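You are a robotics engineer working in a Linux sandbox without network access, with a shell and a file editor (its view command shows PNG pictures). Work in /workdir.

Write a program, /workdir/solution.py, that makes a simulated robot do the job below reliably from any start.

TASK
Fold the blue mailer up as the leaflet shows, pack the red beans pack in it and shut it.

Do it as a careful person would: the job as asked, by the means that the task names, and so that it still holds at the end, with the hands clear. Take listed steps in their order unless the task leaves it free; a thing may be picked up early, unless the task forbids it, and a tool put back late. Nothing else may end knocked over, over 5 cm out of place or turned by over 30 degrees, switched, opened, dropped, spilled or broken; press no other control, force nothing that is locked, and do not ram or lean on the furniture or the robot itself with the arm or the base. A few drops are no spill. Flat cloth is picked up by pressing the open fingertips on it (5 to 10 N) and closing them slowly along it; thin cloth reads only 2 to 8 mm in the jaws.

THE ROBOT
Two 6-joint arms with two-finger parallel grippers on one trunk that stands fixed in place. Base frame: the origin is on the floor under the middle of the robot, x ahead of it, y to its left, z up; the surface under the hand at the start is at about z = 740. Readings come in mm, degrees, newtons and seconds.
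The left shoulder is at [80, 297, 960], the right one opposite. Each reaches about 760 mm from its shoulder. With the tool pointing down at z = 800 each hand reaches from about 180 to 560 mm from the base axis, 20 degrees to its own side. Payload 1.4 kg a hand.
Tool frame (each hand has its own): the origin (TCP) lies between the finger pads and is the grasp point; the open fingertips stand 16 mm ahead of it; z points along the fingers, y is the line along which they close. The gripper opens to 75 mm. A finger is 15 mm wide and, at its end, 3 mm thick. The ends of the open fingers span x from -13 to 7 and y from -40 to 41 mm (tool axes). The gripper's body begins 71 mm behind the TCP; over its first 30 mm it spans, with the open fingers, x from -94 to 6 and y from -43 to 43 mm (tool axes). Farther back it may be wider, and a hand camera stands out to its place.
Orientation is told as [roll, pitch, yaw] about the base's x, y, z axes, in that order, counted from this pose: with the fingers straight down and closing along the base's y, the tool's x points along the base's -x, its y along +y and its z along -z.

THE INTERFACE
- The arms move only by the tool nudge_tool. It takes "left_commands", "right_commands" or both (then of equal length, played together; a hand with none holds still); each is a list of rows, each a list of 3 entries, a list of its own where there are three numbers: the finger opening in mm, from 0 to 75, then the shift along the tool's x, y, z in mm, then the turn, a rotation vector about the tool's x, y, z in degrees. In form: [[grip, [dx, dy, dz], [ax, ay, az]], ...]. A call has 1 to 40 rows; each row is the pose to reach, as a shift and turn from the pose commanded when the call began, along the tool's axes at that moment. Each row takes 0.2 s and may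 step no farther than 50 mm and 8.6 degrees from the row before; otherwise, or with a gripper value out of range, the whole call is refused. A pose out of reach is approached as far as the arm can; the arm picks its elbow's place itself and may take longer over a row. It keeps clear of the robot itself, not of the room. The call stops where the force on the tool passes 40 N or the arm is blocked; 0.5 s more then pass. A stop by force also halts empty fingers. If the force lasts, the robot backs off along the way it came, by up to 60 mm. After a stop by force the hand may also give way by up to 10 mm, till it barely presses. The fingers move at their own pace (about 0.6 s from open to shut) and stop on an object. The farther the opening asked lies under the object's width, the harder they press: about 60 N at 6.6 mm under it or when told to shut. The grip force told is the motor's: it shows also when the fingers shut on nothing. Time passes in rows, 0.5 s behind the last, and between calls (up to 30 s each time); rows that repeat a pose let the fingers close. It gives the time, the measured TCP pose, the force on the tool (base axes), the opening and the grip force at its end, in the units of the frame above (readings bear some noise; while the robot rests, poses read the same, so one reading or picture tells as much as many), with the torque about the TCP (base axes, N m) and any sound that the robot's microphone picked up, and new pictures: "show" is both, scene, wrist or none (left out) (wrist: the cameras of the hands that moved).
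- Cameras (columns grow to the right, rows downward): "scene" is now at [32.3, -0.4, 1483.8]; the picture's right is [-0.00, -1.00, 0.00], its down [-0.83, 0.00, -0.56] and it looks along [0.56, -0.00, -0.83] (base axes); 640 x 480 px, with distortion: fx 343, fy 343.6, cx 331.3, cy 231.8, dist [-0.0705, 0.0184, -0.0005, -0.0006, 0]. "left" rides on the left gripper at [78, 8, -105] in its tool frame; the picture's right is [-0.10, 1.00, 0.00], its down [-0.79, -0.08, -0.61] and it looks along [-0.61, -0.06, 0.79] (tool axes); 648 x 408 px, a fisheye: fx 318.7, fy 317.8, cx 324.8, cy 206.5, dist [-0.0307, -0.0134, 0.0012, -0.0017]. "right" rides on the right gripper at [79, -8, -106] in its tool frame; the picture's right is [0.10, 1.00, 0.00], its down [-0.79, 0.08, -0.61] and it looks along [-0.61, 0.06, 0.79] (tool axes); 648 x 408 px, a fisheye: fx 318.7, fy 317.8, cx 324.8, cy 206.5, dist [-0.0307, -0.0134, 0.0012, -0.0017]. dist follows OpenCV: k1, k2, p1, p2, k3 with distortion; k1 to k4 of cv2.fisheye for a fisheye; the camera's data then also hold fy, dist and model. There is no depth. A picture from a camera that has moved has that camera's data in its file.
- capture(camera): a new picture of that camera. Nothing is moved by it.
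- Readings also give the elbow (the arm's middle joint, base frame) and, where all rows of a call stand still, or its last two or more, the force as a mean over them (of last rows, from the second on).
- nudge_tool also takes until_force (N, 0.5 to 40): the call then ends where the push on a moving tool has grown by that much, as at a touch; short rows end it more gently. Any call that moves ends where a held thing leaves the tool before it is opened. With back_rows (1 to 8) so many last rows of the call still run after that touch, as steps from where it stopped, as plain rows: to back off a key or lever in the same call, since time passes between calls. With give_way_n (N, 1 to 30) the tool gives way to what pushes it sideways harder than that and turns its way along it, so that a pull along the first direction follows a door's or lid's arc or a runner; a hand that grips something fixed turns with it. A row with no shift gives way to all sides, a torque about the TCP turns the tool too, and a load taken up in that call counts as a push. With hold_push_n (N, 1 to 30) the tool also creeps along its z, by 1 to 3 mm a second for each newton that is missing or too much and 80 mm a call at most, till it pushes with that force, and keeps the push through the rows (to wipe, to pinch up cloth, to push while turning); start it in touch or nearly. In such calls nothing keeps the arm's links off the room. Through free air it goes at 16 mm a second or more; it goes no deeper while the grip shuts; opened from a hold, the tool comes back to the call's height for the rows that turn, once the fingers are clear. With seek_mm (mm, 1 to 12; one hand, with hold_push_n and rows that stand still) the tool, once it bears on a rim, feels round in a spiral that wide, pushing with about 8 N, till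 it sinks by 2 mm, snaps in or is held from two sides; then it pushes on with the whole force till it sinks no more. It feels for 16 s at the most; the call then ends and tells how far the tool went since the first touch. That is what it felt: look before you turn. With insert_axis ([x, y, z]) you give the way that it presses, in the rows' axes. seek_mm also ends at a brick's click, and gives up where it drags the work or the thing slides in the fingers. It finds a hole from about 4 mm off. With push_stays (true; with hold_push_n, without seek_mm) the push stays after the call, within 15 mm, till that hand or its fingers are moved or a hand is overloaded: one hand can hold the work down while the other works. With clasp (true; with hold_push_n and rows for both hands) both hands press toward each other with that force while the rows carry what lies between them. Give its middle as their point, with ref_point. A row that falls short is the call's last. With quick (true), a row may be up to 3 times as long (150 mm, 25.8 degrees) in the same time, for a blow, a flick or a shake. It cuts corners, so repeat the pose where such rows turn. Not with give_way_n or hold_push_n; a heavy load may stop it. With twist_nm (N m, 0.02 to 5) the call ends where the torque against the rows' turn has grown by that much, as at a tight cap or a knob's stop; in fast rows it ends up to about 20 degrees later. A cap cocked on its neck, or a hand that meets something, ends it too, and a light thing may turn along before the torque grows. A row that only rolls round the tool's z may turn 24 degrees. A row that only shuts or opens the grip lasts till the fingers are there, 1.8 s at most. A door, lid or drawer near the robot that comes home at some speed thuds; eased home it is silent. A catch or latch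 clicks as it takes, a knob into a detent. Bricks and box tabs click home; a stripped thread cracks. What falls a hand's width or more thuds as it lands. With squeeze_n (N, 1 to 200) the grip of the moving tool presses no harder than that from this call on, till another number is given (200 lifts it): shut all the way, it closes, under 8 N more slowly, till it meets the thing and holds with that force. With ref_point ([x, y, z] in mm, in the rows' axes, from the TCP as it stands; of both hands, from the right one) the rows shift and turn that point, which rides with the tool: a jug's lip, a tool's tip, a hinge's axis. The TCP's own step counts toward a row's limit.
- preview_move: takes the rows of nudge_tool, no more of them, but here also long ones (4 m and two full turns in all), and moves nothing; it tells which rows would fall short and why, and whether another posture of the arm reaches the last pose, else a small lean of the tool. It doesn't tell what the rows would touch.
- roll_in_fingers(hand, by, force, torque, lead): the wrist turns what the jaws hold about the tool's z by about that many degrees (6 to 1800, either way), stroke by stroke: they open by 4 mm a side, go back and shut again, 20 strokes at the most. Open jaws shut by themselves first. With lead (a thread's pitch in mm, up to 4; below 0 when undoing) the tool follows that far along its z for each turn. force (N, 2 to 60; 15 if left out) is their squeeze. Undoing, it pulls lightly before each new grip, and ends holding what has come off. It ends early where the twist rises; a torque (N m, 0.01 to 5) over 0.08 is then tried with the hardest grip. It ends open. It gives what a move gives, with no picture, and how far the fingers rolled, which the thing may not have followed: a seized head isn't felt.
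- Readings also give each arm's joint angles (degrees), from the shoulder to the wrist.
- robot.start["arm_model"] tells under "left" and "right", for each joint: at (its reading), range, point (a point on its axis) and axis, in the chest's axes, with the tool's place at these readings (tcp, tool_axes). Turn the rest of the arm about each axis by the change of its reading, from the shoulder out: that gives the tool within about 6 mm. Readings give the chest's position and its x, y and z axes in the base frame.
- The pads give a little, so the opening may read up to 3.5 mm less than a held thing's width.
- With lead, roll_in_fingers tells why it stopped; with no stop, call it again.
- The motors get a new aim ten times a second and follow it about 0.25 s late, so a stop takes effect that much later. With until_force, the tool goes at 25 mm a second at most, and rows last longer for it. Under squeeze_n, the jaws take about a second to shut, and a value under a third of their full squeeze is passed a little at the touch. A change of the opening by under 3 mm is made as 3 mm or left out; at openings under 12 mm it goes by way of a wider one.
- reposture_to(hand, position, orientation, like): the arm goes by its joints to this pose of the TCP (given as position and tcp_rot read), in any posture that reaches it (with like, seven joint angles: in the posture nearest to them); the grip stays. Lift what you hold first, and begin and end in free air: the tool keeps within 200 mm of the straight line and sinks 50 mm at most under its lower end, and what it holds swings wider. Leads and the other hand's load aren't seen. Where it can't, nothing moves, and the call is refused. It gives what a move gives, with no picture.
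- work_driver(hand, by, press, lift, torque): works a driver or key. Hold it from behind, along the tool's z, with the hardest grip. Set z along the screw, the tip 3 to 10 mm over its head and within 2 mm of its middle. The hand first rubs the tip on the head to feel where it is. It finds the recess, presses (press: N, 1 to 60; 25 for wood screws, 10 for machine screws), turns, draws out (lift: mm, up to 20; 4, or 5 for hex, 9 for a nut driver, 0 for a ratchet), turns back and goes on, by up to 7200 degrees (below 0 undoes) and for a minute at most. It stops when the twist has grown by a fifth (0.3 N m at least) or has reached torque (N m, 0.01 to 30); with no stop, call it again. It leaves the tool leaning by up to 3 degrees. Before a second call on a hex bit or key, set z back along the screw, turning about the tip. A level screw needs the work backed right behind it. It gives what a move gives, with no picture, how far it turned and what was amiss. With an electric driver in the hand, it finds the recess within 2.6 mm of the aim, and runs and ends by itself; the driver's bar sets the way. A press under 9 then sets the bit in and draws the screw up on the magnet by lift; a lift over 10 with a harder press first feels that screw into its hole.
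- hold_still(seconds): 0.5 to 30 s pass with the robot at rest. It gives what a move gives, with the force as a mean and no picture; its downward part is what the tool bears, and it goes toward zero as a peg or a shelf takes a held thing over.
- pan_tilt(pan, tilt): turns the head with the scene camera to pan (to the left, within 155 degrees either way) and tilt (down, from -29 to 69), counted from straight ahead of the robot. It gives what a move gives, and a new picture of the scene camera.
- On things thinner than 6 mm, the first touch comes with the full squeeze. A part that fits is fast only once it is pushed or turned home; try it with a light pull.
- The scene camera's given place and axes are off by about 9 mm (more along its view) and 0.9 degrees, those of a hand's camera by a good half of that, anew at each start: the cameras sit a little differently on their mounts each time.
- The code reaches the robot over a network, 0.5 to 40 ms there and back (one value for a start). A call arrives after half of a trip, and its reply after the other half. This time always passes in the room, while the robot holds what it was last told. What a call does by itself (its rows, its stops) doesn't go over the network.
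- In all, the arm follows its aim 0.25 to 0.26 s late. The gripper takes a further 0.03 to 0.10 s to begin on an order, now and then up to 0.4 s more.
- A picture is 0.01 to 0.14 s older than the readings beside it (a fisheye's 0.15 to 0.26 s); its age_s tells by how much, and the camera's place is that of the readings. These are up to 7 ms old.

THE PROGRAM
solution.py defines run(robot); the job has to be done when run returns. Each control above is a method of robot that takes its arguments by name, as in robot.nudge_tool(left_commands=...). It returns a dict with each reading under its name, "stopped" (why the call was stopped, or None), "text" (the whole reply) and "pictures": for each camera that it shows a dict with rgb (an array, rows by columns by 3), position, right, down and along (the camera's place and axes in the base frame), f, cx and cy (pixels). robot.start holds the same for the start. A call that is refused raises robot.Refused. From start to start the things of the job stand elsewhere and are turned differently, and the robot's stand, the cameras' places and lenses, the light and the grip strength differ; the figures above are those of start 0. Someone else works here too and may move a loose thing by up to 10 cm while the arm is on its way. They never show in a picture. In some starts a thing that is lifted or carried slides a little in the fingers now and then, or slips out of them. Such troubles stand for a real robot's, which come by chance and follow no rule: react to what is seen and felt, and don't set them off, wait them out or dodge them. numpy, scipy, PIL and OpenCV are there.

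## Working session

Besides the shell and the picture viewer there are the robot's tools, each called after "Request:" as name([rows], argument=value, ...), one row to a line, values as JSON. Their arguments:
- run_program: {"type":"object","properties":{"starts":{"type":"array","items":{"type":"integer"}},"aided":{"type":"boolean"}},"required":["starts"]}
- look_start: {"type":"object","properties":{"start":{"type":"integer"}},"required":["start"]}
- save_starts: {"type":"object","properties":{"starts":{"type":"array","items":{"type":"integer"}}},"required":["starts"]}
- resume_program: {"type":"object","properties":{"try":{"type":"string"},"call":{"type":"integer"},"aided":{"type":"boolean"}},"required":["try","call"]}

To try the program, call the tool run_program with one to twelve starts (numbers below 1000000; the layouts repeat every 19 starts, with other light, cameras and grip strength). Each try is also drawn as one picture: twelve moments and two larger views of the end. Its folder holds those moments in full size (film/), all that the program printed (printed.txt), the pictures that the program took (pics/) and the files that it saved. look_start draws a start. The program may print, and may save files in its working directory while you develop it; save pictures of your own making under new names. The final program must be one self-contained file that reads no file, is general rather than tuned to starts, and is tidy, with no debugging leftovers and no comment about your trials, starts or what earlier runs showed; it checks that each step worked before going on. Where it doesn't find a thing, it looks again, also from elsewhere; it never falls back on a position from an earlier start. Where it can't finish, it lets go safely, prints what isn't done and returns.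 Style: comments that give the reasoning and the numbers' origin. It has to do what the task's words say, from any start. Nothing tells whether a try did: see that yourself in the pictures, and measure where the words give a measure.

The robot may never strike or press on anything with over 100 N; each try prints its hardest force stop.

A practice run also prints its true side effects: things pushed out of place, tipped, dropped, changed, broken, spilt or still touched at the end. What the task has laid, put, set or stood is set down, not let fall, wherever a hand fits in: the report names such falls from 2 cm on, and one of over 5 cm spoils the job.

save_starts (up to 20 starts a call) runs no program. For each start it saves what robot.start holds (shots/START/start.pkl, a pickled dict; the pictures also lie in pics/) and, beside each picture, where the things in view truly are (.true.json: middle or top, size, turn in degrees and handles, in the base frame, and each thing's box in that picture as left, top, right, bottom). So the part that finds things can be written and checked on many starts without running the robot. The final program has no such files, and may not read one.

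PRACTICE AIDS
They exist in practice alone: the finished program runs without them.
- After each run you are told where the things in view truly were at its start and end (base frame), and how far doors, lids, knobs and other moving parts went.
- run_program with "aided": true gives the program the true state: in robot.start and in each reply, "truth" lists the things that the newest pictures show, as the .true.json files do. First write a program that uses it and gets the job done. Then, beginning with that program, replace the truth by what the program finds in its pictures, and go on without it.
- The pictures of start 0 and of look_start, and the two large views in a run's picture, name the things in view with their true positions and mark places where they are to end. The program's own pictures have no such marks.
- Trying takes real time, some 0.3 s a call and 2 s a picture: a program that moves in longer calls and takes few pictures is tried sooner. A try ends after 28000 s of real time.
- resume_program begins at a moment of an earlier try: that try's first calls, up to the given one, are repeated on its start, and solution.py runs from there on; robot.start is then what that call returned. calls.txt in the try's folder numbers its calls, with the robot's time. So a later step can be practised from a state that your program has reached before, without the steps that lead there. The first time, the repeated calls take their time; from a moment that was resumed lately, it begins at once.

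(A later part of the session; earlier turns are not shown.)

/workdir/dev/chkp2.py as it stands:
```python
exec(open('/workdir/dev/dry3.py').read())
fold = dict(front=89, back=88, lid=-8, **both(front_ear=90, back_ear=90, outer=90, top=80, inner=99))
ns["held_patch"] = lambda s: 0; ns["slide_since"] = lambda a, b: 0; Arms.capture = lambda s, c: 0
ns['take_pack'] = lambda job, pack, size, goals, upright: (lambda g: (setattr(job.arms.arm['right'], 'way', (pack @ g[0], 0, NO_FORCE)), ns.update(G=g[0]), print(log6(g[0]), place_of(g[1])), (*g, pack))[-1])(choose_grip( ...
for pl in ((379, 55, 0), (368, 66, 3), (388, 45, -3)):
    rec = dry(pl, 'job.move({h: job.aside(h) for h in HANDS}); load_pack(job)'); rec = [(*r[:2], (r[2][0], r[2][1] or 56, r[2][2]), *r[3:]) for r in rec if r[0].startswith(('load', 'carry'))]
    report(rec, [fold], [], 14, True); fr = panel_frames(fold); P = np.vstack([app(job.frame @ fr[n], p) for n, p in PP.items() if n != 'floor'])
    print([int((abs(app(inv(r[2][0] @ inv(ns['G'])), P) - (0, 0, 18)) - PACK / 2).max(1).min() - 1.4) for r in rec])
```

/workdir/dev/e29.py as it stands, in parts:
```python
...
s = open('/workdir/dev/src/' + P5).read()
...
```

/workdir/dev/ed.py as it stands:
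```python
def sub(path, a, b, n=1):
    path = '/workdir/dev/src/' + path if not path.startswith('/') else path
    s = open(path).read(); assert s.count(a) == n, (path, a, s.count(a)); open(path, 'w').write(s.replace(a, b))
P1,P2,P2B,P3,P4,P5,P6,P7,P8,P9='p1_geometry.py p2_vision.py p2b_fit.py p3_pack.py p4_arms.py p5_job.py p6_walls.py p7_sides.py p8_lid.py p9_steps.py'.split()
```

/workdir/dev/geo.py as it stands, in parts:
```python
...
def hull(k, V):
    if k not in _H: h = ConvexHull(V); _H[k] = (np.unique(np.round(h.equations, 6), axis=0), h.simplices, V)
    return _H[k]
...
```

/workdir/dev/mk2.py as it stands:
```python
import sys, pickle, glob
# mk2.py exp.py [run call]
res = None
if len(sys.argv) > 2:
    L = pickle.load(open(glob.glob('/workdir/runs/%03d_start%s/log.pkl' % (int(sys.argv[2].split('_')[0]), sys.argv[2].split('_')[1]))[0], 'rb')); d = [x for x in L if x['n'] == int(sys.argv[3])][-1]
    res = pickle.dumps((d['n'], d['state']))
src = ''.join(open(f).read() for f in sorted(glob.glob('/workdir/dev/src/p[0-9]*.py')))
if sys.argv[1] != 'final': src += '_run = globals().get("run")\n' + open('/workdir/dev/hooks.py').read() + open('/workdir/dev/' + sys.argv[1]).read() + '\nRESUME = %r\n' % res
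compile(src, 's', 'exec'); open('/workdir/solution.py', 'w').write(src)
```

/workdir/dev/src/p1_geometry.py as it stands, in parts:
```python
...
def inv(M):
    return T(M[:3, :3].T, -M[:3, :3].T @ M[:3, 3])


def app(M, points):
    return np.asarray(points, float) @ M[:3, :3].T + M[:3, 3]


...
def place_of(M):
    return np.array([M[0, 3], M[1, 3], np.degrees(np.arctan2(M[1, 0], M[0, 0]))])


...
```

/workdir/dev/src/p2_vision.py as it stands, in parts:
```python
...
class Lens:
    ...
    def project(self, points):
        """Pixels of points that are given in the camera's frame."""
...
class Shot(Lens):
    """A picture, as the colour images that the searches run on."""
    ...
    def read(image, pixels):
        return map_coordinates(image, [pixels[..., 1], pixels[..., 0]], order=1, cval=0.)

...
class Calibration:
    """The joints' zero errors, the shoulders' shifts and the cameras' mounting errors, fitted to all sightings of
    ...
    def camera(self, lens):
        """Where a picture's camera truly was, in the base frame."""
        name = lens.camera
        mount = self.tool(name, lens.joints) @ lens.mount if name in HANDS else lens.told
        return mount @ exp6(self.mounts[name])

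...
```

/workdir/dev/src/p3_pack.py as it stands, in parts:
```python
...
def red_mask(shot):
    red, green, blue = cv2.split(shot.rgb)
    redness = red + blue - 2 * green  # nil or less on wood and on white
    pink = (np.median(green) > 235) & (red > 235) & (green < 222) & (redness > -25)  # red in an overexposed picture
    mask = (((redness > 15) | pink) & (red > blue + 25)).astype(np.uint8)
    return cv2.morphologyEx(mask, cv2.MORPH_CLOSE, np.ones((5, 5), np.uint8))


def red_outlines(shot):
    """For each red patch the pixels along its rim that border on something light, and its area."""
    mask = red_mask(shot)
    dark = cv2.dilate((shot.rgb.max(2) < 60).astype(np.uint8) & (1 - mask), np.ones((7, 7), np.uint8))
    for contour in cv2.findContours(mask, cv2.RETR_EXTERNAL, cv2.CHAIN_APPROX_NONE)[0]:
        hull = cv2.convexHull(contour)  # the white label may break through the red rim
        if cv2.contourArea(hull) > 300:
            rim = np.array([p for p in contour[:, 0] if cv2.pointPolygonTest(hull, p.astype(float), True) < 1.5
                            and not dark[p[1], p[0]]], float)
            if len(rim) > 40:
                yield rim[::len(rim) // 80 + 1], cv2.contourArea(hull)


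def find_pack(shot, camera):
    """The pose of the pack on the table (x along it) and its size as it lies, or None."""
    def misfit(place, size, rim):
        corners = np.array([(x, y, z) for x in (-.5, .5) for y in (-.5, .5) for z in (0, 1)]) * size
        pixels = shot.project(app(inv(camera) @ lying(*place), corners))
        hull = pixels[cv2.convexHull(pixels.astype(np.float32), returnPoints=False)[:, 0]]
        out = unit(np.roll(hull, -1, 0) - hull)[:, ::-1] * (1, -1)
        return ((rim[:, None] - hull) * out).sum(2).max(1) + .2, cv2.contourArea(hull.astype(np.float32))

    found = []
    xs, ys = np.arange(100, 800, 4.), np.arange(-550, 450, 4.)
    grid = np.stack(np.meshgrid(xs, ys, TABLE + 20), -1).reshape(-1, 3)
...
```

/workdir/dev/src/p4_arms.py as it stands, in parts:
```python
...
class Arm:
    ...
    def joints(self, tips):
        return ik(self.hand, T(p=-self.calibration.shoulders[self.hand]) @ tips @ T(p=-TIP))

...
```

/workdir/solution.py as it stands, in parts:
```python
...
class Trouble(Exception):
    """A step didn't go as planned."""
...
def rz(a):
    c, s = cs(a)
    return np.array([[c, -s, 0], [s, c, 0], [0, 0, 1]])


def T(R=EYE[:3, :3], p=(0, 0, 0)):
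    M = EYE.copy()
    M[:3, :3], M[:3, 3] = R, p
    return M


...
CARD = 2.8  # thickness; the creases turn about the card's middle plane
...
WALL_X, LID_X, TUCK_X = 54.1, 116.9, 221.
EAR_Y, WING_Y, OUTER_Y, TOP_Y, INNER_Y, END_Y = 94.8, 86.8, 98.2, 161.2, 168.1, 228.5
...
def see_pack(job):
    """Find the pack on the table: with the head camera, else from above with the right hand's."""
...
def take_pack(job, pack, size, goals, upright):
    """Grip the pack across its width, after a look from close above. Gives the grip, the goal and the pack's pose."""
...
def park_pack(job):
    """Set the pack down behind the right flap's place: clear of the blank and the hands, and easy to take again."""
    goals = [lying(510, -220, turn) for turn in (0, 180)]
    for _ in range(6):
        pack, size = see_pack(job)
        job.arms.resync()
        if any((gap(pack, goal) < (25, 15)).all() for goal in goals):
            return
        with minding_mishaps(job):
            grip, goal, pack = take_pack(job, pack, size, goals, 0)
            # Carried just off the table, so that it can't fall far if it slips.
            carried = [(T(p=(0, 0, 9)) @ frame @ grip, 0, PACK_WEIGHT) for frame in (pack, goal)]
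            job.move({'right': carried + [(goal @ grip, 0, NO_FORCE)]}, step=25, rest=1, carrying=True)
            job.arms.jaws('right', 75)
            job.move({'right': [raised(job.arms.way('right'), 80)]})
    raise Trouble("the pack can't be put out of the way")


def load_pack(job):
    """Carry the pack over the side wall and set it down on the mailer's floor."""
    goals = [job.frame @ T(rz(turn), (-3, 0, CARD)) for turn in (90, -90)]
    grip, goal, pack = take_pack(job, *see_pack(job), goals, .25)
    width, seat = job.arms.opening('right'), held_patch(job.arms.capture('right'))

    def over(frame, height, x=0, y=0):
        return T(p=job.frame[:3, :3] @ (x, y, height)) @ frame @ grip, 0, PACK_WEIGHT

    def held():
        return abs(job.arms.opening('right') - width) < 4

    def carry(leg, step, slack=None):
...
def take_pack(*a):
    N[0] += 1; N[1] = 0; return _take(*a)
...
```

Request:
resume_program(try="092_start234", call=197, aided=true)

```text
start 234: the program ran to its end; ended at 643 s after 58 calls; force stops 0; side effects: none; picture: runs/097_start234/film.png
truly, at the start (base frame, mm): blue mailer middle [401.0, 187.0, 741.0], turned -60.0 degrees; red beans pack middle [488.0, -203.0, 758.0], turned -96.0 degrees; blue mailer inside top [404.0, 189.0, 743.0], turned -60.0 degrees; toothpick cup middle [402.0, -471.0, 774.0], turned -90.0 degrees; carrying knob middle [382.0, -391.0, 755.0], turned -90.0 degrees; blue mailer left front ear middle [269.0, 248.0, 741.0], turned to -0.0 degrees (shut 90.0, open 0.0); cayenne shaker middle [472.0, -401.0, 774.0], turned -90.0 degrees; blue mailer left outer wall middle [336.0, 300.0, 741.0], turned to -0.0 degrees (shut 90.0, open 0.0); blue mailer left wall top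 middle [319.0, 330.0, 741.0], turned to 0.0 degrees (shut 90.0, open 0.0); blue mailer front wall middle [327.0, 145.0, 741.0], turned to 0.0 degrees (shut 90.0, open 0.0); blue mailer left inner wall middle [301.0, 360.0, 741.0], turned to 0.0 degrees (shut 90.0, open 0.0); salt shaker middle [532.0, -471.0, 774.0], turned -90.0 degrees; blue mailer left back ear middle [414.0, 332.0, 741.0], turned to 0.0 degrees (shut 90.0, open 0.0); blue mailer back wall middle [475.0, 230.0, 741.0], turned to -0.0 degrees (shut 90.0, open 0.0); blue mailer right front ear middle [387.0, 42.0, 741.0], turned to -0.0 degrees (shut 90.0, open 0.0); blue mailer left lid wing middle [493.0, 367.0, 741.0], turned to 0.0 degrees (shut 90.0, open 0.0)
truly, at the end (base frame, mm): blue mailer middle [366.0, 51.0, 741.0], turned -91.0 degrees; red beans pack middle [363.0, 48.0, 761.0], turned -91.0 degrees; blue mailer inside top [370.0, 51.0, 743.0], turned -91.0 degrees; blue mailer right lid wing middle [430.0, -61.0, 856.0], turned to 0.3 degrees (shut 90.0, open 0.0); blue mailer left lid wing middle [435.0, 160.0, 856.0], turned to 0.0 degrees (shut 90.0, open 0.0); blue mailer right wall top middle [364.0, -44.0, 805.0], turned to 79.1 degrees (shut 90.0, open 0.0); blue mailer left wall top middle [369.0, 146.0, 805.0], turned to 79.4 degrees (shut 90.0, open 0.0); blue mailer tuck flap middle [451.0, 49.0, 934.0], turned to -0.8 degrees (shut 90.0, open 0.0); blue mailer right outer wall middle [364.0, -48.0, 773.0], turned to 89.6 degrees (shut 90.0, open 0.0); blue mailer left outer wall middle [369.0, 149.0, 773.0], turned to 89.6 degrees (shut 90.0, open 0.0); blue mailer right inner wall middle [364.0, -40.0, 775.0], turned to 100.2 degrees (shut 90.0, open 0.0); blue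 mailer left inner wall middle [369.0, 142.0, 775.0], turned to 99.8 degrees (shut 90.0, open 0.0); blue mailer lid middle [433.0, 49.0, 856.0], turned to -11.9 degrees (shut 90.0, open 0.0); blue mailer front wall middle [312.0, 52.0, 773.0], turned to 89.4 degrees (shut 90.0, open 0.0); blue mailer back wall middle [421.0, 50.0, 773.0], turned to 89.2 degrees (shut 90.0, open 0.0); carrying knob middle [382.0, -391.0, 755.0], turned -90.0 degrees
truly, parts that move: blue mailer left front ear turns from 90 (shut) to 0 (open) degrees: -0 at the start, -0 to 89.5 on the way, 89.5 at the end; blue mailer left outer wall turns from 90 (shut) to 0 (open) degrees: -0 at the start, -0 to 89.6 on the way, 89.6 at the end; blue mailer left wall top turns from 90 (shut) to 0 (open) degrees: 0 at the start, 0 to 79.4 on the way, 79.4 at the end; blue mailer front wall turns from 90 (shut) to 0 (open) degrees: 0 at the start, 0 to 89.4 on the way, 89.4 at the end; blue mailer left inner wall turns from 90 (shut) to 0 (open) degrees: 0 at the start, 0 to 99.8 on the way, 99.8 at the end; blue mailer left back ear turns from 90 (shut) to 0 (open) degrees: 0 at the start, 0 to 89.5 on the way, 89.5 at the end; blue mailer back wall turns from 90 (shut) to 0 (open) degrees: -0 at the start, -0 to 89.2 on the way, 89.2 at the end; blue mailer right front ear turns from 90 (shut) to 0 (open) degrees: -0 at the start, -0 to -0 on the way, -0 at the end
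slid 9.4
Mishap: the pack has slid in the fingers
slid 3.5
slid 64.7
Mishap: the pack has slid in the fingers
slid 0.2
slid 0.3
Stopped because end of test. Not done: packing the beans, shutting the mailer
real 95
```

```bash
cd /workdir/dev && cut -c1-200 ../runs/097_start234/trace.txt | sed 's/  */ /g' | sed -n '13,42p'; export OMP_NUM_THREADS=1; python3 mk2.py final; rm -rf src_bak_098; cp -r src src_bak_098; python3 -m pyflakes ../solution.py 2>&1 | head; wc -l ../solution.py
```

```text
208 566 shallower:2070<held_patch r(139 270 20) e(-3 0 -5) F(-1 1 -2) g65.5 | 
209 569 jaws:852<shallower r(141 270 24) e(-0 0 -1) F(-2 0 0) g55.2 | 
210 574 carry:1190<load_pack r(-32 205 26) e(1 -0 -1) F(-1 2 -0) g55.2 | P(333 -151 758)-92 t0 
211 574 carry:1193<load_pack capt | 
SLID 9.4 of 50384
212 575 load_pack:1213 r(-32 204 25) e(1 -1 8) F(2 -0 10) g55.2 | 
MISHAP the pack has slid in the fingers
213 576 let_go:1839<let_go l(-107 367 249) e(-1 0 -1) F(-4 -2 -3) g75.0 | 
214 578 jaws:852<let_go r(-35 205 16) e(-2 0 -1) F(-0 -0 2) g75.0 | 
215 579 let_go:1839<let_go r(-33 218 116) e(-0 -1 -0) F(-1 0 -3) g75.0 | 
216 583 withdraw:986<look l(-31 190 153) e(-2 0 -2) F(1 1 2) g75.0 r(-21 191 155) e(-0 0 -0) F(-0 -0 -1) g75.0 | 
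LOOK [368.5 51.5 -1.1] off [ 2.1 -0.3 -0.4] doubt 0.04 
217 583 pack_inside:1221 capt | 
218 587 see_pack:1111<load_pack l(-104 367 209) e(1 0 -1) F(-3 -1 -2) g75.0 r(-90 474 209) e(0 0 -1) F(-3 -2 -3) g75.0 | 
219 587 see_pack:1115<load_pack capt | 
220 591 take_pack:1142<take_pack r(-30 200 86) e(-0 -2 -0) F(-1 1 0) g75.0 | 
221 592 take_pack:1142<take_pack r(-30 190 87) e(0 -1 1) F(-2 2 -0) g75.0 | 
222 593 take_pack:1142<take_pack r(-31 180 86) e(-0 -1 0) F(-2 2 -0) g75.0 | 
223 595 take_pack:1151<take_pack r(-32 172 26) e(-2 1 0) F(1 -0 2) g75.0 | 
224 596 take_pack:1153<take_pack r(-33 172 16) e(-3 1 -0) F(-0 1 1) g75.0 | 
225 599 jaws:852<take_pack r(-33 172 14) e(-3 2 -2) F(-1 -0 0) g55.6 | P(331 -151 758)-91 t0 
226 599 load_pack:1181 capt | 
227 601 carry:1190<load_pack r(-33 203 27) e(0 -2 0) F(-1 2 -2) g55.2 | P(330 -180 768)-91 t6 
228 601 carry:1193<load_pack capt | 
SLID 3.5 of 48531
229 603 carry:1190<load_pack r(-24 195 119) e(-1 -0 0) F(1 0 -4) g55.2 | P(337 -172 859)-91 t6 
230 603 carry:1193<load_pack capt | P(337 -172 860)-91 t6 
SLID 64.7 of 48531
231 604 load_pack:1213 r(-34 205 16) e(-1 0 -0) F(-0 -1 1) g55.2 | P(328 -182 760)-91 t1 
MISHAP the pack has slid in the fingers
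python3.13: No module named pyflakes
1994 ../solution.py
```

```bash
cd /workdir/dev && export OMP_NUM_THREADS=1 && cat > q97.py <<'E'
import glob, json, sys, pickle
exec(''.join(open(f).read() for f in sorted(glob.glob('/workdir/dev/src/p[0-9]*.py'))))
def load(run, n, cam='right'):
    d = [x for x in pickle.load(open('/workdir/runs/%s/log.pkl' % run, 'rb')) if x['n'] == n][0]
    p = d['pictures'][cam]; shot = Shot(cam, {**p, 'rgb': cv2.imdecode(p['rgb'], 1)}, d)
    c = Calibration(); s = d['state']; c.joints.update(s['joints']); c.shoulders.update(s['shoulders']); c.mounts.update(s['mounts'])
    return shot, c.camera(shot)
if __name__ == '__main__':
    ims = []
    for n in (220, 222):
        shot, cam = load('097_start234', n); f = find_pack(shot, cam); print(f and place_of(f[0]))
        im = shot.rgb[..., ::-1].astype(np.uint8).copy()
        for rim, a in red_outlines(shot):
            for p in rim: cv2.circle(im, tuple(p.astype(int)), 1, (0, 255, 0), -1)
        if f:
            for p in shot.project(app(inv(cam) @ f[0], np.array([(x, y, z) for x in (-.5, .5) for y in (-.5, .5) for z in (0, 1)]) * f[1])): cv2.circle(im, tuple(p.astype(int)), 3, (255, 255, 0), 1)
        ims.append(im)
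    cv2.imwrite('v.png', np.hstack(ims))
E
python3 q97.py
```

```text
[ 334.91316758 -138.91515007   88.76984782]
[ 335.51712616 -118.45326332   88.51471575]
```

View /workdir/dev/v.png

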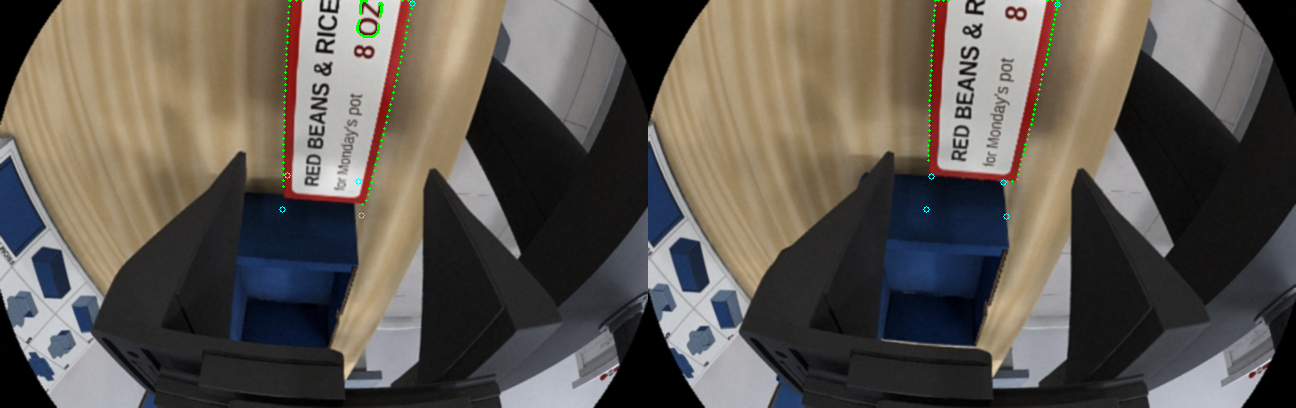

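```bash
cd /workdir/dev && export OMP_NUM_THREADS=1 && cat > mkps.py <<'E'
import glob, pickle, os
S = []
for f in sorted(glob.glob('/workdir/runs/0[89]*/log.pkl')):
    try: L = pickle.load(open(f, 'rb'))
    except Exception as e: continue
    for d in L:
        if d['pictures'] and d['tag'].split(':')[0] in ('take_pack', 'see_pack') and 'state' in d and 'mounts' in d['state']:
            t = [t for t in d.get('truth', []) if t['name'] == 'red beans pack']
            S.append((f.split('/')[3], {k: v for k, v in d.items() if k != 'truth'}, t[0] if t else None))
pickle.dump(S, open('ps.pkl', 'wb')); print(len(S), sum(t is not None for *_, t in S))
E
python3 mkps.py; cat > tps.py <<'E'
import glob, sys, pickle
from multiprocessing import Pool
exec(''.join(open(f).read() for f in sorted(glob.glob('/workdir/dev/%s/p[0-9]*.py' % sys.argv[1]))))
def one(item):
    run, d, t = item; (cam, p), = d['pictures'].items()
    shot = Shot(cam, {**p, 'rgb': cv2.imdecode(p['rgb'], 1)}, d)
    c = Calibration(); s = d['state']; c.joints.update(s['joints']); c.shoulders.update(s['shoulders']); c.mounts.update(s['mounts'])
    f = find_pack(shot, c.camera(shot))
    return run, d['n'], cam, f and (place_of(f[0]), f[1][2]), t and (*t['centre'], t['yaw'])
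if __name__ == '__main__':
    with Pool(4) as P: R = P.map(one, pickle.load(open('ps.pkl', 'rb')))
    pickle.dump(R, open('ps_%s.pkl' % sys.argv[1], 'wb'))
E
cat > e32.py <<'E'
from ed import *
sub(P3, '''    """For each red patch the pixels along its rim that border on something light, and its area."""
    mask = red_mask(shot)
    dark = cv2.dilate((shot.rgb.max(2) < 60).astype(np.uint8) & (1 - mask), np.ones((7, 7), np.uint8))
''', '''    """For each red patch the pixels along its rim, and its area. Where it borders on the black hands or on the
    picture's edge it may go on unseen, so the rim there is left out."""
    mask = red_mask(shot)
    black = ((shot.rgb.max(2) < 60) & (shot.blueness < .15)).astype(np.uint8) & (1 - mask)
    hidden = cv2.dilate(cv2.erode(black, np.ones((3, 3), np.uint8)), np.ones((9, 9), np.uint8), borderValue=1)
''')
sub(P3, "and not dark[p[1], p[0]]]", "and not hidden[p[1], p[0]]]")
sub(P3, '''        return ((rim[:, None] - hull) * out).sum(2).max(1) + .2, cv2.contourArea(hull.astype(np.float32))

    found = []
''', '''        in_view, _ = cv2.intersectConvexConvex(hull.astype(np.float32), picture)
        return ((rim[:, None] - hull) * out).sum(2).max(1) + .2, in_view + 1

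    found, picture = [], np.float32([(0, 0), (1, 0), (1, 1), (0, 1)] * np.array(shot.red.shape[::-1]))
''')
E
PYTHONPATH=. python3 e32.py; nproc; time python3 tps.py src_bak_098; time python3 tps.py src; cat > cps.py <<'E'
import pickle, numpy as np
A, B = (pickle.load(open('ps_%s.pkl' % n, 'rb')) for n in ('src_bak_098', 'src'))
err = lambda r: None if r[3] is None else np.r_[r[3][0][:2] - r[4][:2], (r[3][0][2] - r[4][3] + 90) % 180 - 90] if r[4] else r[3][0]
E = {'scene': [], 'right': []}
for a, b in zip(A, B):
    ea, eb = err(a), err(b)
    if ea is None or eb is None or np.abs((ea - eb + 90) % 180 - 90).max() > 3 or (a[4] and np.abs(eb).max() > 9): print(a[:3], ea if ea is None else ea.round(), eb if eb is None else eb.round(), a[4], a[3] and a[3][1], b[3] and b[3][1])
    elif a[4]: E[a[2]].append(np.r_[ea, eb])
for k, v in E.items(): print(k, len(v), np.sqrt((np.array(v) ** 2).mean(0)).round(1))
E
python3 cps.py
```

```text
260 260
1
('080_start3', 12, 'right') None [1. 2. 0.] (624.0, -118.0, 758.0, -4.0) None 36.0
('080_start8', 12, 'right') None [-2.  2. -0.] (558.0, -67.0, 758.0, -8.0) None 36.0
('080_start8', 15, 'right') None [-1.  3. -0.] (558.0, -67.0, 758.0, -8.0) None 36.0
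('080_start8', 18, 'right') None [-2.  3. -0.] (558.0, -67.0, 758.0, -8.0) None 36.0
('080_start8', 21, 'right') None [-1.  2. -0.] (558.0, -67.0, 758.0, -8.0) None 36.0
('081_start23', 12, 'right') None [-2. -6.  1.] (355.0, -133.0, 758.0, 52.0) None 36.0
('081_start23', 15, 'right') None [-2. -6.  1.] (355.0, -133.0, 758.0, 52.0) None 36.0
('081_start23', 212, 'right') None [-3. -4. -1.] (510.0, -213.0, 758.0, 1.0) None 36.0
('081_start25', 12, 'right') [2. 3. 1.] [ 2. -0.  1.] (488.0, -203.0, 758.0, -96.0) 36.0 36.0
('081_start25', 191, 'right') [3. 1. 0.] [-1.  1.  0.] (505.0, -220.0, 758.0, 180.0) 36.0 36.0
('081_start27', 19, 'right') None [1. 4. 1.] (552.0, 30.0, 758.0, -15.0) None 36.0
('081_start27', 22, 'right') None [2. 4. 1.] (552.0, 30.0, 758.0, -15.0) None 36.0
('081_start27', 25, 'right') None [2. 4. 1.] (552.0, 30.0, 758.0, -15.0) None 36.0
('081_start27', 28, 'right') None [4. 4. 1.] (552.0, 30.0, 758.0, -15.0) None 36.0
('083_start208', 193, 'right') [5. 2. 1.] [0. 2. 1.] (509.0, -224.0, 758.0, 179.0) 36.0 36.0
('085_start214', 252, 'right') [ 3.  0. -1.] [-0.  0. -1.] (544.0, -177.0, 758.0, 180.0) 36.0 36.0
('085_start220', 188, 'right') [5. 2. 0.] [-1.  2.  0.] (511.0, -221.0, 758.0, 180.0) 36.0 36.0
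('086_start224', 12, 'right') [3. 1. 0.] [-3. -1.  0.] (515.0, -162.0, 758.0, -169.0) 36.0 36.0
('086_start226', 195, 'right') [ 2. -3. -0.] [-2. -3.  0.] (507.0, -218.0, 758.0, -180.0) 36.0 36.0
('086_start231', 12, 'right') None [-1.  2. -0.] (624.0, -118.0, 758.0, -4.0) None 36.0
('086_start231', 15, 'right') None [-1.  2. -0.] (624.0, -118.0, 758.0, -4.0) None 36.0
('086_start231', 18, 'right') None [-0.  2. -0.] (624.0, -118.0, 758.0, -4.0) None 36.0
('086_start231', 21, 'right') None [-1.  2. -0.] (624.0, -118.0, 758.0, -4.0) None 36.0
('096_start234', 219, 'right') [ 2. 10.  1.] [ 1. -0.  1.] (333.0, -150.0, 758.0, -92.0) 36.0 36.0
('097_start234', 220, 'right') [ 2. 12.  1.] [2. 1. 1.] (333.0, -151.0, 758.0, -92.0) 36.0 36.0
('097_start234', 221, 'right') [ 2. 23.  1.] [1. 0. 1.] (333.0, -151.0, 758.0, -92.0) 36.0 36.0
('097_start234', 222, 'right') [ 3. 33.  1.] [2. 0. 1.] (333.0, -151.0, 758.0, -92.0) 36.0 36.0
scene 152 [1.8 2.7 0.5 1.8 2.7 0.5]
right 81 [1.6 2.4 0.5 1.6 2.4 0.5]
real	0m14.846s
user	0m27.856s
sys	0m0.365s

real	0m14.796s
user	0m28.078s
sys	0m0.301s
```

```bash
cd /workdir/dev && export OMP_NUM_THREADS=1 && cat > e33.py <<'E'
from ed import *
sub(P5, '''    goals = [job.frame @ T(rz(turn), (-3, 0, CARD)) for turn in (90, -90)]
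    grip, goal, pack = take_pack(job, *see_pack(job), goals, .25)
''', '''    pack, size = see_pack(job)
    if (abs(place_of(inv(job.frame) @ pack)[:2]) < (WALL_X, OUTER_Y)).all():
        raise Trouble('the pack lies askew in the mailer, with no room for the open fingers')
    goals = [job.frame @ T(rz(turn), (-3, 0, CARD)) for turn in (90, -90)]
    grip, goal, pack = take_pack(job, pack, size, goals, .25)
''')
E
PYTHONPATH=. python3 e33.py && cat src/p3_pack.py && awk 'length>120{print FILENAME": "FNR": "length}' src/*.py; python3 chkp2.py 2>&1 | cut -c1-160 | head -3; python3 mk2.py final; rm -rf src_bak_098; cp -r src src_bak_098; wc -l ../solution.py; grep -n "print(\|open(\|truth" ../solution.py
```

```text
PACK = np.array([145., 56., 36.])  # length, width, height


def red_mask(shot):
    red, green, blue = cv2.split(shot.rgb)
    redness = red + blue - 2 * green  # nil or less on wood and on white
    pink = (np.median(green) > 235) & (red > 235) & (green < 222) & (redness > -25)  # red in an overexposed picture
    mask = (((redness > 15) | pink) & (red > blue + 25)).astype(np.uint8)
    return cv2.morphologyEx(mask, cv2.MORPH_CLOSE, np.ones((5, 5), np.uint8))


def red_outlines(shot):
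    """For each red patch the pixels along its rim, and its area. Where it borders on the black hands or on the
    picture's edge it may go on unseen, so the rim there is left out."""
    mask = red_mask(shot)
    black = ((shot.rgb.max(2) < 60) & (shot.blueness < .15)).astype(np.uint8) & (1 - mask)
    hidden = cv2.dilate(cv2.erode(black, np.ones((3, 3), np.uint8)), np.ones((9, 9), np.uint8), borderValue=1)
    for contour in cv2.findContours(mask, cv2.RETR_EXTERNAL, cv2.CHAIN_APPROX_NONE)[0]:
        hull = cv2.convexHull(contour)  # the white label may break through the red rim
        if cv2.contourArea(hull) > 300:
            rim = np.array([p for p in contour[:, 0] if cv2.pointPolygonTest(hull, p.astype(float), True) < 1.5
                            and not hidden[p[1], p[0]]], float)
            if len(rim) > 40:
                yield rim[::len(rim) // 80 + 1], cv2.contourArea(hull)


def find_pack(shot, camera):
    """The pose of the pack on the table (x along it) and its size as it lies, or None."""
    def misfit(place, size, rim):
        corners = np.array([(x, y, z) for x in (-.5, .5) for y in (-.5, .5) for z in (0, 1)]) * size
        pixels = shot.project(app(inv(camera) @ lying(*place), corners))
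        hull = pixels[cv2.convexHull(pixels.astype(np.float32), returnPoints=False)[:, 0]]
        out = unit(np.roll(hull, -1, 0) - hull)[:, ::-1] * (1, -1)
        in_view, _ = cv2.intersectConvexConvex(hull.astype(np.float32), picture)
        return ((rim[:, None] - hull) * out).sum(2).max(1) + .2, in_view + 1

    found, picture = [], np.float32([(0, 0), (1, 0), (1, 1), (0, 1)] * np.array(shot.red.shape[::-1]))
    xs, ys = np.arange(100, 800, 4.), np.arange(-550, 450, 4.)
    grid = np.stack(np.meshgrid(xs, ys, TABLE + 20), -1).reshape(-1, 3)
    seen = shot.project(app(inv(camera), grid))
    for rim, area in red_outlines(shot):
        x, y, _ = grid[np.linalg.norm(seen - (rim.min(0) + rim.max(0)) / 2, axis=1).argmin()]
        for size in (PACK, PACK[[0, 2, 1]]):  # flat, or on its narrow side after a fall
            for yaw in (0, 45, 90, 135):
                fit = least_squares(lambda p: misfit(p, size, rim)[0], (x, y, yaw), loss='soft_l1', max_nfev=25)
                e, expected = misfit(fit.x, size, rim)
                if .7 < area / expected < 1.2 and 100 < fit.x[0] < 800 and abs(fit.x[1]) < 550:
                    cost = abs(e).mean() + abs(np.log(area / expected)) + .3 * (size[2] > size[1])
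                    found.append((cost, lying(*fit.x), size))
    best = min(found, key=lambda f: f[0], default=(np.inf,))
    return best[1:] if best[0] < 2.5 else None


def held_patch(shot):
    """The pixels that the pack fills in the picture of the hand that holds it: all within the red between the jaws."""
    patch = np.zeros(shot.red.shape, np.uint8)
    rims = [rim for rim in cv2.findContours(red_mask(shot), cv2.RETR_EXTERNAL, cv2.CHAIN_APPROX_NONE)[0]
            if len(rim) > 100 and abs(rim[:, 0, 0].mean() - shot.centre[0]) < 150]
    return cv2.fillConvexPoly(patch, cv2.convexHull(np.vstack(rims)), 1) if rims else patch


def slide_since(patch, shot):
    """About how far the pack has moved in the jaws since it filled that patch. The patch has some 50000 pixels and is
    130 mm from the camera, so a millimetre's slide changes 1.5 percent of them."""
    return (held_patch(shot) != patch).sum() / 750


[  0.   0.  16.   0. 172.   0.] [376.  55.  90.]
carry:270 r n39 J20@31 other202@31 beam66@8 table42@38 fing/front 7@38 base/front 7@38 base/lid 8@37 j5/tuck 9@37 base/left wing 10@38 fing/lid 11@38
load_pack:295 r n1 J37@0 other216@0 beam171@0 table42@0 j5/tuck 9@0 tip/floor 14@0
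2000 ../solution.py
1857:        print('Mishap:', trouble)
1996:        print('The mailer is folded, packed and shut.')
1998:        print(f'Stopped because {trouble}. Not done:', ', '.join(name for _, name in parts))
```

```bash
cd /workdir/dev && export OMP_NUM_THREADS=1 && cat > e34.py <<'E'
from ed import *
sub(P3, '''        hull = pixels[cv2.convexHull(pixels.astype(np.float32), returnPoints=False)[:, 0]]
''', '''        hull = pixels[cv2.convexHull(pixels.astype(np.float32), returnPoints=False)[:, 0]]
        outline = hull.astype(np.float32)
''')
sub(P3, '''        in_view, _ = cv2.intersectConvexConvex(hull.astype(np.float32), picture)
        return ((rim[:, None] - hull) * out).sum(2).max(1) + .2, in_view + 1
''', '''        # An end may lie beyond the picture, but not most of it: any red thing at the edge would fit that.
        in_view = max(cv2.intersectConvexConvex(outline, picture)[0], .7 * cv2.contourArea(outline))
        return ((rim[:, None] - hull) * out).sum(2).max(1) + .2, in_view
''')
E
PYTHONPATH=. python3 e34.py; python3 tps.py src; python3 cps.py | awk '/None \[/{n++; next} {print} END{print n" newly found"}'
cat > mkneg.py <<'E'
import glob, pickle, random
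random.seed(1); S = []
for f in sorted(glob.glob('/workdir/runs/08[0-6]*/log.pkl')):
    L = pickle.load(open(f, 'rb')); C = []
    if not any(d.get('truth') for d in L): continue
    last = None
    for d in L:
        t = [t for t in d.get('truth', []) if t['name'] == 'red beans pack']; last = t[0] if t else last
        if 'mounts' in d.get('state', {}) and d['tag'].split(':')[0] not in ('take_pack', 'see_pack') and d['n'] > 2:
            C += [(f.split('/')[3], {**{k: v for k, v in d.items() if k != 'truth'}, 'pictures': {c: p}}, last) for c, p in d['pictures'].items() if c != 'left']
    S += random.sample(C, min(len(C), 8))
pickle.dump(S, open('neg.pkl', 'wb')); print(len(S))
E
python3 mkneg.py; sed "s/'ps.pkl'/'neg.pkl'/; s/ps_%s/neg_%s/" tps.py > tneg.py; python3 tneg.py src_bak_091; python3 tneg.py src; python3 - <<'E'
import pickle, numpy as np
for n in ('src_bak_091', 'src'):
    R = pickle.load(open('/workdir/dev/neg_%s.pkl' % n, 'rb')); F = [r for r in R if r[3] and r[4]]
    bad = [r for r in F if np.abs(r[3][0][:2] - r[4][:2]).max() > 15]
    print(n, len(R), 'found', len(F), 'wrong', len(bad))
    for r in bad[:12]: print('   ', r[:3], r[3][0].round(), r[3][1], r[4])
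E
```

```text
('081_start25', 12, 'right') [2. 3. 1.] [ 2. -0.  1.] (488.0, -203.0, 758.0, -96.0) 36.0 36.0
('081_start25', 191, 'right') [3. 1. 0.] [-1.  1.  0.] (505.0, -220.0, 758.0, 180.0) 36.0 36.0
('083_start208', 193, 'right') [5. 2. 1.] [0. 2. 1.] (509.0, -224.0, 758.0, 179.0) 36.0 36.0
('085_start214', 252, 'right') [ 3.  0. -1.] [-0.  0. -1.] (544.0, -177.0, 758.0, 180.0) 36.0 36.0
('085_start220', 188, 'right') [5. 2. 0.] [-1.  2.  0.] (511.0, -221.0, 758.0, 180.0) 36.0 36.0
('086_start224', 12, 'right') [3. 1. 0.] [-3. -1.  0.] (515.0, -162.0, 758.0, -169.0) 36.0 36.0
('086_start226', 195, 'right') [ 2. -3. -0.] [-2. -3.  0.] (507.0, -218.0, 758.0, -180.0) 36.0 36.0
('096_start234', 219, 'right') [ 2. 10.  1.] [ 1. -0.  1.] (333.0, -150.0, 758.0, -92.0) 36.0 36.0
('097_start234', 220, 'right') [ 2. 12.  1.] [2. 1. 1.] (333.0, -151.0, 758.0, -92.0) 36.0 36.0
('097_start234', 221, 'right') [ 2. 23.  1.] [1. 0. 1.] (333.0, -151.0, 758.0, -92.0) 36.0 36.0
('097_start234', 222, 'right') [ 3. 33.  1.] [2. 0. 1.] (333.0, -151.0, 758.0, -92.0) 36.0 36.0
scene 152 [1.8 2.7 0.5 1.8 2.7 0.5]
right 81 [1.6 2.4 0.5 1.6 2.4 0.5]
16 newly found
333
src_bak_091 333 found 49 wrong 6
    ('080_start7', 3, 'right') [ 473. -104.   49.] 36.0 (489.0, -102.0, 758.0, 51.0)
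    ('080_start8', 3, 'right') [573. -55.  -6.] 36.0 (558.0, -67.0, 758.0, -8.0)
    ('081_start37', 226, 'right') [374. 104. -91.] 36.0 (367.0, 54.0, 761.0, -91.0)
    ('085_start212', 202, 'right') [376. 101.  91.] 36.0 (369.0, 56.0, 761.0, 90.0)
    ('085_start215', 3, 'right') [ 510. -193.   89.] 36.0 (488.0, -203.0, 758.0, -96.0)
    ('086_start217', 3, 'right') [574. -67.  -9.] 36.0 (558.0, -67.0, 758.0, -8.0)
src 333 found 156 wrong 5
    ('080_start7', 3, 'right') [ 473. -104.   49.] 36.0 (489.0, -102.0, 758.0, 51.0)
    ('080_start8', 3, 'right') [573. -55. 174.] 36.0 (558.0, -67.0, 758.0, -8.0)
    ('081_start27', 257, 'right') [372.  73. -92.] 36.0 (365.0, 55.0, 761.0, 90.0)
    ('085_start215', 3, 'right') [ 510. -193.   89.] 36.0 (488.0, -203.0, 758.0, -96.0)
    ('086_start217', 3, 'right') [574. -67.  -9.] 36.0 (558.0, -67.0, 758.0, -8.0)
```

```bash
cd /workdir/dev && export OMP_NUM_THREADS=1 && awk 'length>120{print FILENAME": "FNR": "length}' src/*.py; python3 mk2.py final; rm -rf src_bak_098; cp -r src src_bak_098; wc -l ../solution.py; md5sum ../solution.py
```

```text
2002 ../solution.py
cb1948b535373af998c6210fec7855a4  ../solution.py
```

Request:
run_program(starts=[244,245,246,247,248,249,250,251,252,253,254,255])

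```text
start 244: the program ran to its end; ended at 739 s after 268 calls; force stops 0; side effects: none; picture: runs/098_start244/film.png
truly, at the start (base frame, mm): blue mailer middle [404.0, 289.0, 741.0], turned -116.0 degrees; red beans pack middle [386.0, -95.0, 758.0], turned 2.0 degrees; blue mailer inside top [408.0, 288.0, 743.0], turned -116.0 degrees; blue mailer front wall middle [327.0, 327.0, 741.0], turned to 0.0 degrees (shut 90.0, open 0.0); blue mailer right front ear middle [277.0, 219.0, 741.0], turned to -0.0 degrees (shut 90.0, open 0.0); toothpick cup middle [452.0, -371.0, 774.0], turned -90.0 degrees; carrying knob middle [432.0, -291.0, 755.0], turned -90.0 degrees; blue mailer right outer wall middle [348.0, 172.0, 741.0], turned to -0.0 degrees (shut 90.0, open 0.0); blue mailer right wall top middle [332.0, 141.0, 741.0], turned to 0.0 degrees (shut 90.0, open 0.0); blue mailer left front ear middle [380.0, 433.0, 741.0], turned to -0.0 degrees (shut 90.0, open 0.0); cayenne shaker middle [522.0, -301.0, 774.0], turned -90.0 degrees; blue mailer right inner wall middle [317.0, 110.0, 741.0], turned to 0.0 degrees (shut 90.0, open 0.0); blue mailer right back ear middle [428.0, 146.0, 741.0], turned to 0.0 degrees (shut 90.0, open 0.0); blue mailer back wall middle [481.0, 252.0, 741.0], turned to -0.0 degrees (shut 90.0, open 0.0); blue mailer left outer wall middle [461.0, 406.0, 741.0], turned to -0.0 degrees (shut 90.0, open 0.0); salt shaker middle [582.0, -371.0, 774.0], turned -90.0 degrees
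truly, at the end (base frame, mm): blue mailer left wall top middle [363.0, 151.0, 805.0], turned to 79.0 degrees (shut 90.0, open 0.0); blue mailer right wall top middle [367.0, -40.0, 805.0], turned to 79.7 degrees (shut 90.0, open 0.0); blue mailer left outer wall middle [363.0, 154.0, 773.0], turned to 89.7 degrees (shut 90.0, open 0.0); blue mailer right outer wall middle [367.0, -43.0, 773.0], turned to 89.6 degrees (shut 90.0, open 0.0); blue mailer left inner wall middle [363.0, 147.0, 775.0], turned to 100.2 degrees (shut 90.0, open 0.0); blue mailer right inner wall middle [367.0, -36.0, 775.0], turned to 99.5 degrees (shut 90.0, open 0.0); blue mailer right lid wing middle [368.0, -30.0, 779.0], turned to 92.8 degrees (shut 90.0, open 0.0); blue mailer lid middle [365.0, 56.0, 802.0], turned to 91.5 degrees (shut 90.0, open 0.0); carrying knob middle [432.0, -291.0, 755.0], turned -90.0 degrees; blue mailer front wall middle [311.0, 54.0, 773.0], turned to 89.3 degrees (shut 90.0, open 0.0); blue mailer back wall middle [418.0, 57.0, 773.0], turned to 91.0 degrees (shut 90.0, open 0.0); cayenne shaker middle [522.0, -301.0, 774.0], turned -90.0 degrees; toothpick cup middle [452.0, -371.0, 774.0], turned -90.0 degrees; salt shaker middle [582.0, -371.0, 774.0], turned -90.0 degrees
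truly, parts that move: blue mailer front wall turns from 90 (shut) to 0 (open) degrees: 0 at the start, 0 to 142.5 on the way, 89.3 at the end; blue mailer right front ear turns from 90 (shut) to 0 (open) degrees: -0 at the start, -12.8 to 146.6 on the way, 89.5 at the end; blue mailer right outer wall turns from 90 (shut) to 0 (open) degrees: -0 at the start, -0 to 90.4 on the way, 89.6 at the end; blue mailer right wall top turns from 90 (shut) to 0 (open) degrees: 0 at the start, 0 to 81.4 on the way, 79.7 at the end; blue mailer left front ear turns from 90 (shut) to 0 (open) degrees: -0 at the start, -12.8 to 152 on the way, 89.5 at the end; blue mailer right inner wall turns from 90 (shut) to 0 (open) degrees: 0 at the start, 0 to 154.2 on the way, 99.5 at the end; blue mailer right back ear turns from 90 (shut) to 0 (open) degrees: 0 at the start, -28.3 to 160.4 on the way, 89.5 at the end; blue mailer back wall turns from 90 (shut) to 0 (open) degrees: -0 at the start, -0 to 148.4 on the way, 91 at the end
The mailer is folded, packed and shut.

start 245: the program ran to its end; ended at 713 s after 252 calls; force stops 0; side effects: none; picture: runs/098_start245/film.png
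truly, at the start (base frame, mm): blue mailer middle [364.0, 163.0, 741.0], turned -99.0 degrees; red beans pack middle [421.0, -106.0, 758.0], turned -126.0 degrees; blue mailer inside top [368.0, 162.0, 743.0], turned -99.0 degrees; toothpick cup middle [402.0, -421.0, 774.0], turned -90.0 degrees; carrying knob middle [382.0, -341.0, 755.0], turned -90.0 degrees; cayenne shaker middle [472.0, -351.0, 774.0], turned -90.0 degrees; salt shaker middle [532.0, -421.0, 774.0], turned -90.0 degrees; blue mailer left front ear middle [299.0, 293.0, 741.0], turned to -0.0 degrees (shut 90.0, open 0.0); blue mailer left outer wall middle [384.0, 291.0, 741.0], turned to -0.0 degrees (shut 90.0, open 0.0); blue mailer left wall top middle [389.0, 326.0, 741.0], turned to 0.0 degrees (shut 90.0, open 0.0); blue mailer left inner wall middle [395.0, 359.0, 741.0], turned to 0.0 degrees (shut 90.0, open 0.0); blue mailer front wall middle [279.0, 176.0, 741.0], turned to 0.0 degrees (shut 90.0, open 0.0); blue mailer left back ear middle [465.0, 267.0, 741.0], turned to 0.0 degrees (shut 90.0, open 0.0); blue mailer back wall middle [448.0, 149.0, 741.0], turned to -0.0 degrees (shut 90.0, open 0.0); blue mailer left lid wing middle [548.0, 245.0, 741.0], turned to 0.0 degrees (shut 90.0, open 0.0); blue mailer right front ear middle [262.0, 59.0, 741.0], turned to -0.0 degrees (shut 90.0, open 0.0)
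truly, at the end (base frame, mm): blue mailer left wall top middle [373.0, 151.0, 805.0], turned to 78.3 degrees (shut 90.0, open 0.0); blue mailer right wall top middle [379.0, -39.0, 805.0], turned to 79.3 degrees (shut 90.0, open 0.0); blue mailer left outer wall middle [373.0, 155.0, 773.0], turned to 89.7 degrees (shut 90.0, open 0.0); blue mailer left inner wall middle [373.0, 148.0, 775.0], turned to 100.9 degrees (shut 90.0, open 0.0); blue mailer right outer wall middle [379.0, -42.0, 773.0], turned to 89.7 degrees (shut 90.0, open 0.0); blue mailer right inner wall middle [379.0, -35.0, 775.0], turned to 99.9 degrees (shut 90.0, open 0.0); blue mailer lid middle [376.0, 56.0, 802.0], turned to 91.5 degrees (shut 90.0, open 0.0); blue mailer front wall middle [321.0, 54.0, 773.0], turned to 89.3 degrees (shut 90.0, open 0.0); blue mailer tuck flap middle [324.0, 55.0, 772.0], turned to 88.1 degrees (shut 90.0, open 0.0); blue mailer back wall middle [429.0, 58.0, 773.0], turned to 91.0 degrees (shut 90.0, open 0.0); carrying knob middle [382.0, -341.0, 755.0], turned -90.0 degrees; cayenne shaker middle [472.0, -351.0, 774.0], turned -90.0 degrees; toothpick cup middle [402.0, -421.0, 774.0], turned -90.0 degrees; salt shaker middle [532.0, -421.0, 774.0], turned -90.0 degrees
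truly, parts that move: blue mailer left front ear turns from 90 (shut) to 0 (open) degrees: -0 at the start, -16 to 151.4 on the way, 89.5 at the end; blue mailer left outer wall turns from 90 (shut) to 0 (open) degrees: -0 at the start, -0.1 to 90.5 on the way, 89.7 at the end; blue mailer left wall top turns from 90 (shut) to 0 (open) degrees: 0 at the start, 0 to 80.2 on the way, 78.3 at the end; blue mailer left inner wall turns from 90 (shut) to 0 (open) degrees: 0 at the start, 0 to 154.2 on the way, 100.9 at the end; blue mailer front wall turns from 90 (shut) to 0 (open) degrees: 0 at the start, 0 to 143.8 on the way, 89.3 at the end; blue mailer left back ear turns from 90 (shut) to 0 (open) degrees: 0 at the start, -24.3 to 161.8 on the way, 89.5 at the end; blue mailer back wall turns from 90 (shut) to 0 (open) degrees: -0 at the start, -0 to 146.6 on the way, 91 at the end; blue mailer left lid wing turns from 90 (shut) to 0 (open) degrees: 0 at the start, 0 to 166.8 on the way, 97.4 at the end
The mailer is folded, packed and shut.

start 246: the program ran to its end; ended at 711 s after 255 calls; force stops 0; side effects: none; picture: runs/098_start246/film.png
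truly, at the start (base frame, mm): blue mailer middle [321.0, 96.0, 741.0], turned -74.0 degrees; red beans pack middle [412.0, -306.0, 758.0], turned -111.0 degrees; blue mailer inside top [325.0, 97.0, 743.0], turned -74.0 degrees; blue mailer right inner wall middle [375.0, -96.0, 741.0], turned to 0.0 degrees (shut 90.0, open 0.0); blue mailer right wall top middle [366.0, -63.0, 741.0], turned to 0.0 degrees (shut 90.0, open 0.0); blue mailer right front ear middle [272.0, -41.0, 741.0], turned to -0.0 degrees (shut 90.0, open 0.0); blue mailer right outer wall middle [356.0, -29.0, 741.0], turned to -0.0 degrees (shut 90.0, open 0.0); blue mailer right back ear middle [434.0, 4.0, 741.0], turned to 0.0 degrees (shut 90.0, open 0.0); blue mailer left outer wall middle [287.0, 221.0, 741.0], turned to -0.0 degrees (shut 90.0, open 0.0); blue mailer left front ear middle [209.0, 188.0, 741.0], turned to -0.0 degrees (shut 90.0, open 0.0); blue mailer front wall middle [239.0, 73.0, 741.0], turned to 0.0 degrees (shut 90.0, open 0.0); blue mailer left wall top middle [277.0, 255.0, 741.0], turned to 0.0 degrees (shut 90.0, open 0.0); blue mailer left back ear middle [371.0, 233.0, 741.0], turned to 0.0 degrees (shut 90.0, open 0.0); blue mailer back wall middle [404.0, 119.0, 741.0], turned to -0.0 degrees (shut 90.0, open 0.0); blue mailer left inner wall middle [268.0, 288.0, 741.0], turned to 0.0 degrees (shut 90.0, open 0.0); blue mailer right lid wing middle [514.0, 35.0, 741.0], turned to 0.0 degrees (shut 90.0, open 0.0)
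truly, at the end (base frame, mm): blue mailer right wall top middle [369.0, -44.0, 805.0], turned to 78.5 degrees (shut 90.0, open 0.0); blue mailer left wall top middle [368.0, 146.0, 805.0], turned to 78.7 degrees (shut 90.0, open 0.0); blue mailer right outer wall middle [369.0, -47.0, 773.0], turned to 89.7 degrees (shut 90.0, open 0.0); blue mailer left outer wall middle [368.0, 150.0, 773.0], turned to 89.7 degrees (shut 90.0, open 0.0); blue mailer right inner wall middle [369.0, -40.0, 775.0], turned to 100.7 degrees (shut 90.0, open 0.0); blue mailer right lid wing middle [370.0, -35.0, 779.0], turned to 92.8 degrees (shut 90.0, open 0.0); blue mailer left inner wall middle [368.0, 143.0, 775.0], turned to 100.5 degrees (shut 90.0, open 0.0); blue mailer lid middle [369.0, 51.0, 802.0], turned to 91.5 degrees (shut 90.0, open 0.0); blue mailer front wall middle [314.0, 51.0, 773.0], turned to 89.3 degrees (shut 90.0, open 0.0); blue mailer tuck flap middle [317.0, 51.0, 772.0], turned to 88.1 degrees (shut 90.0, open 0.0); blue mailer back wall middle [422.0, 51.0, 773.0], turned to 91.1 degrees (shut 90.0, open 0.0); carrying knob middle [332.0, -491.0, 755.0], turned -90.0 degrees; cayenne shaker middle [422.0, -501.0, 774.0], turned -90.0 degrees; leaflet middle [745.0, -26.0, 873.0], turned -88.0 degrees
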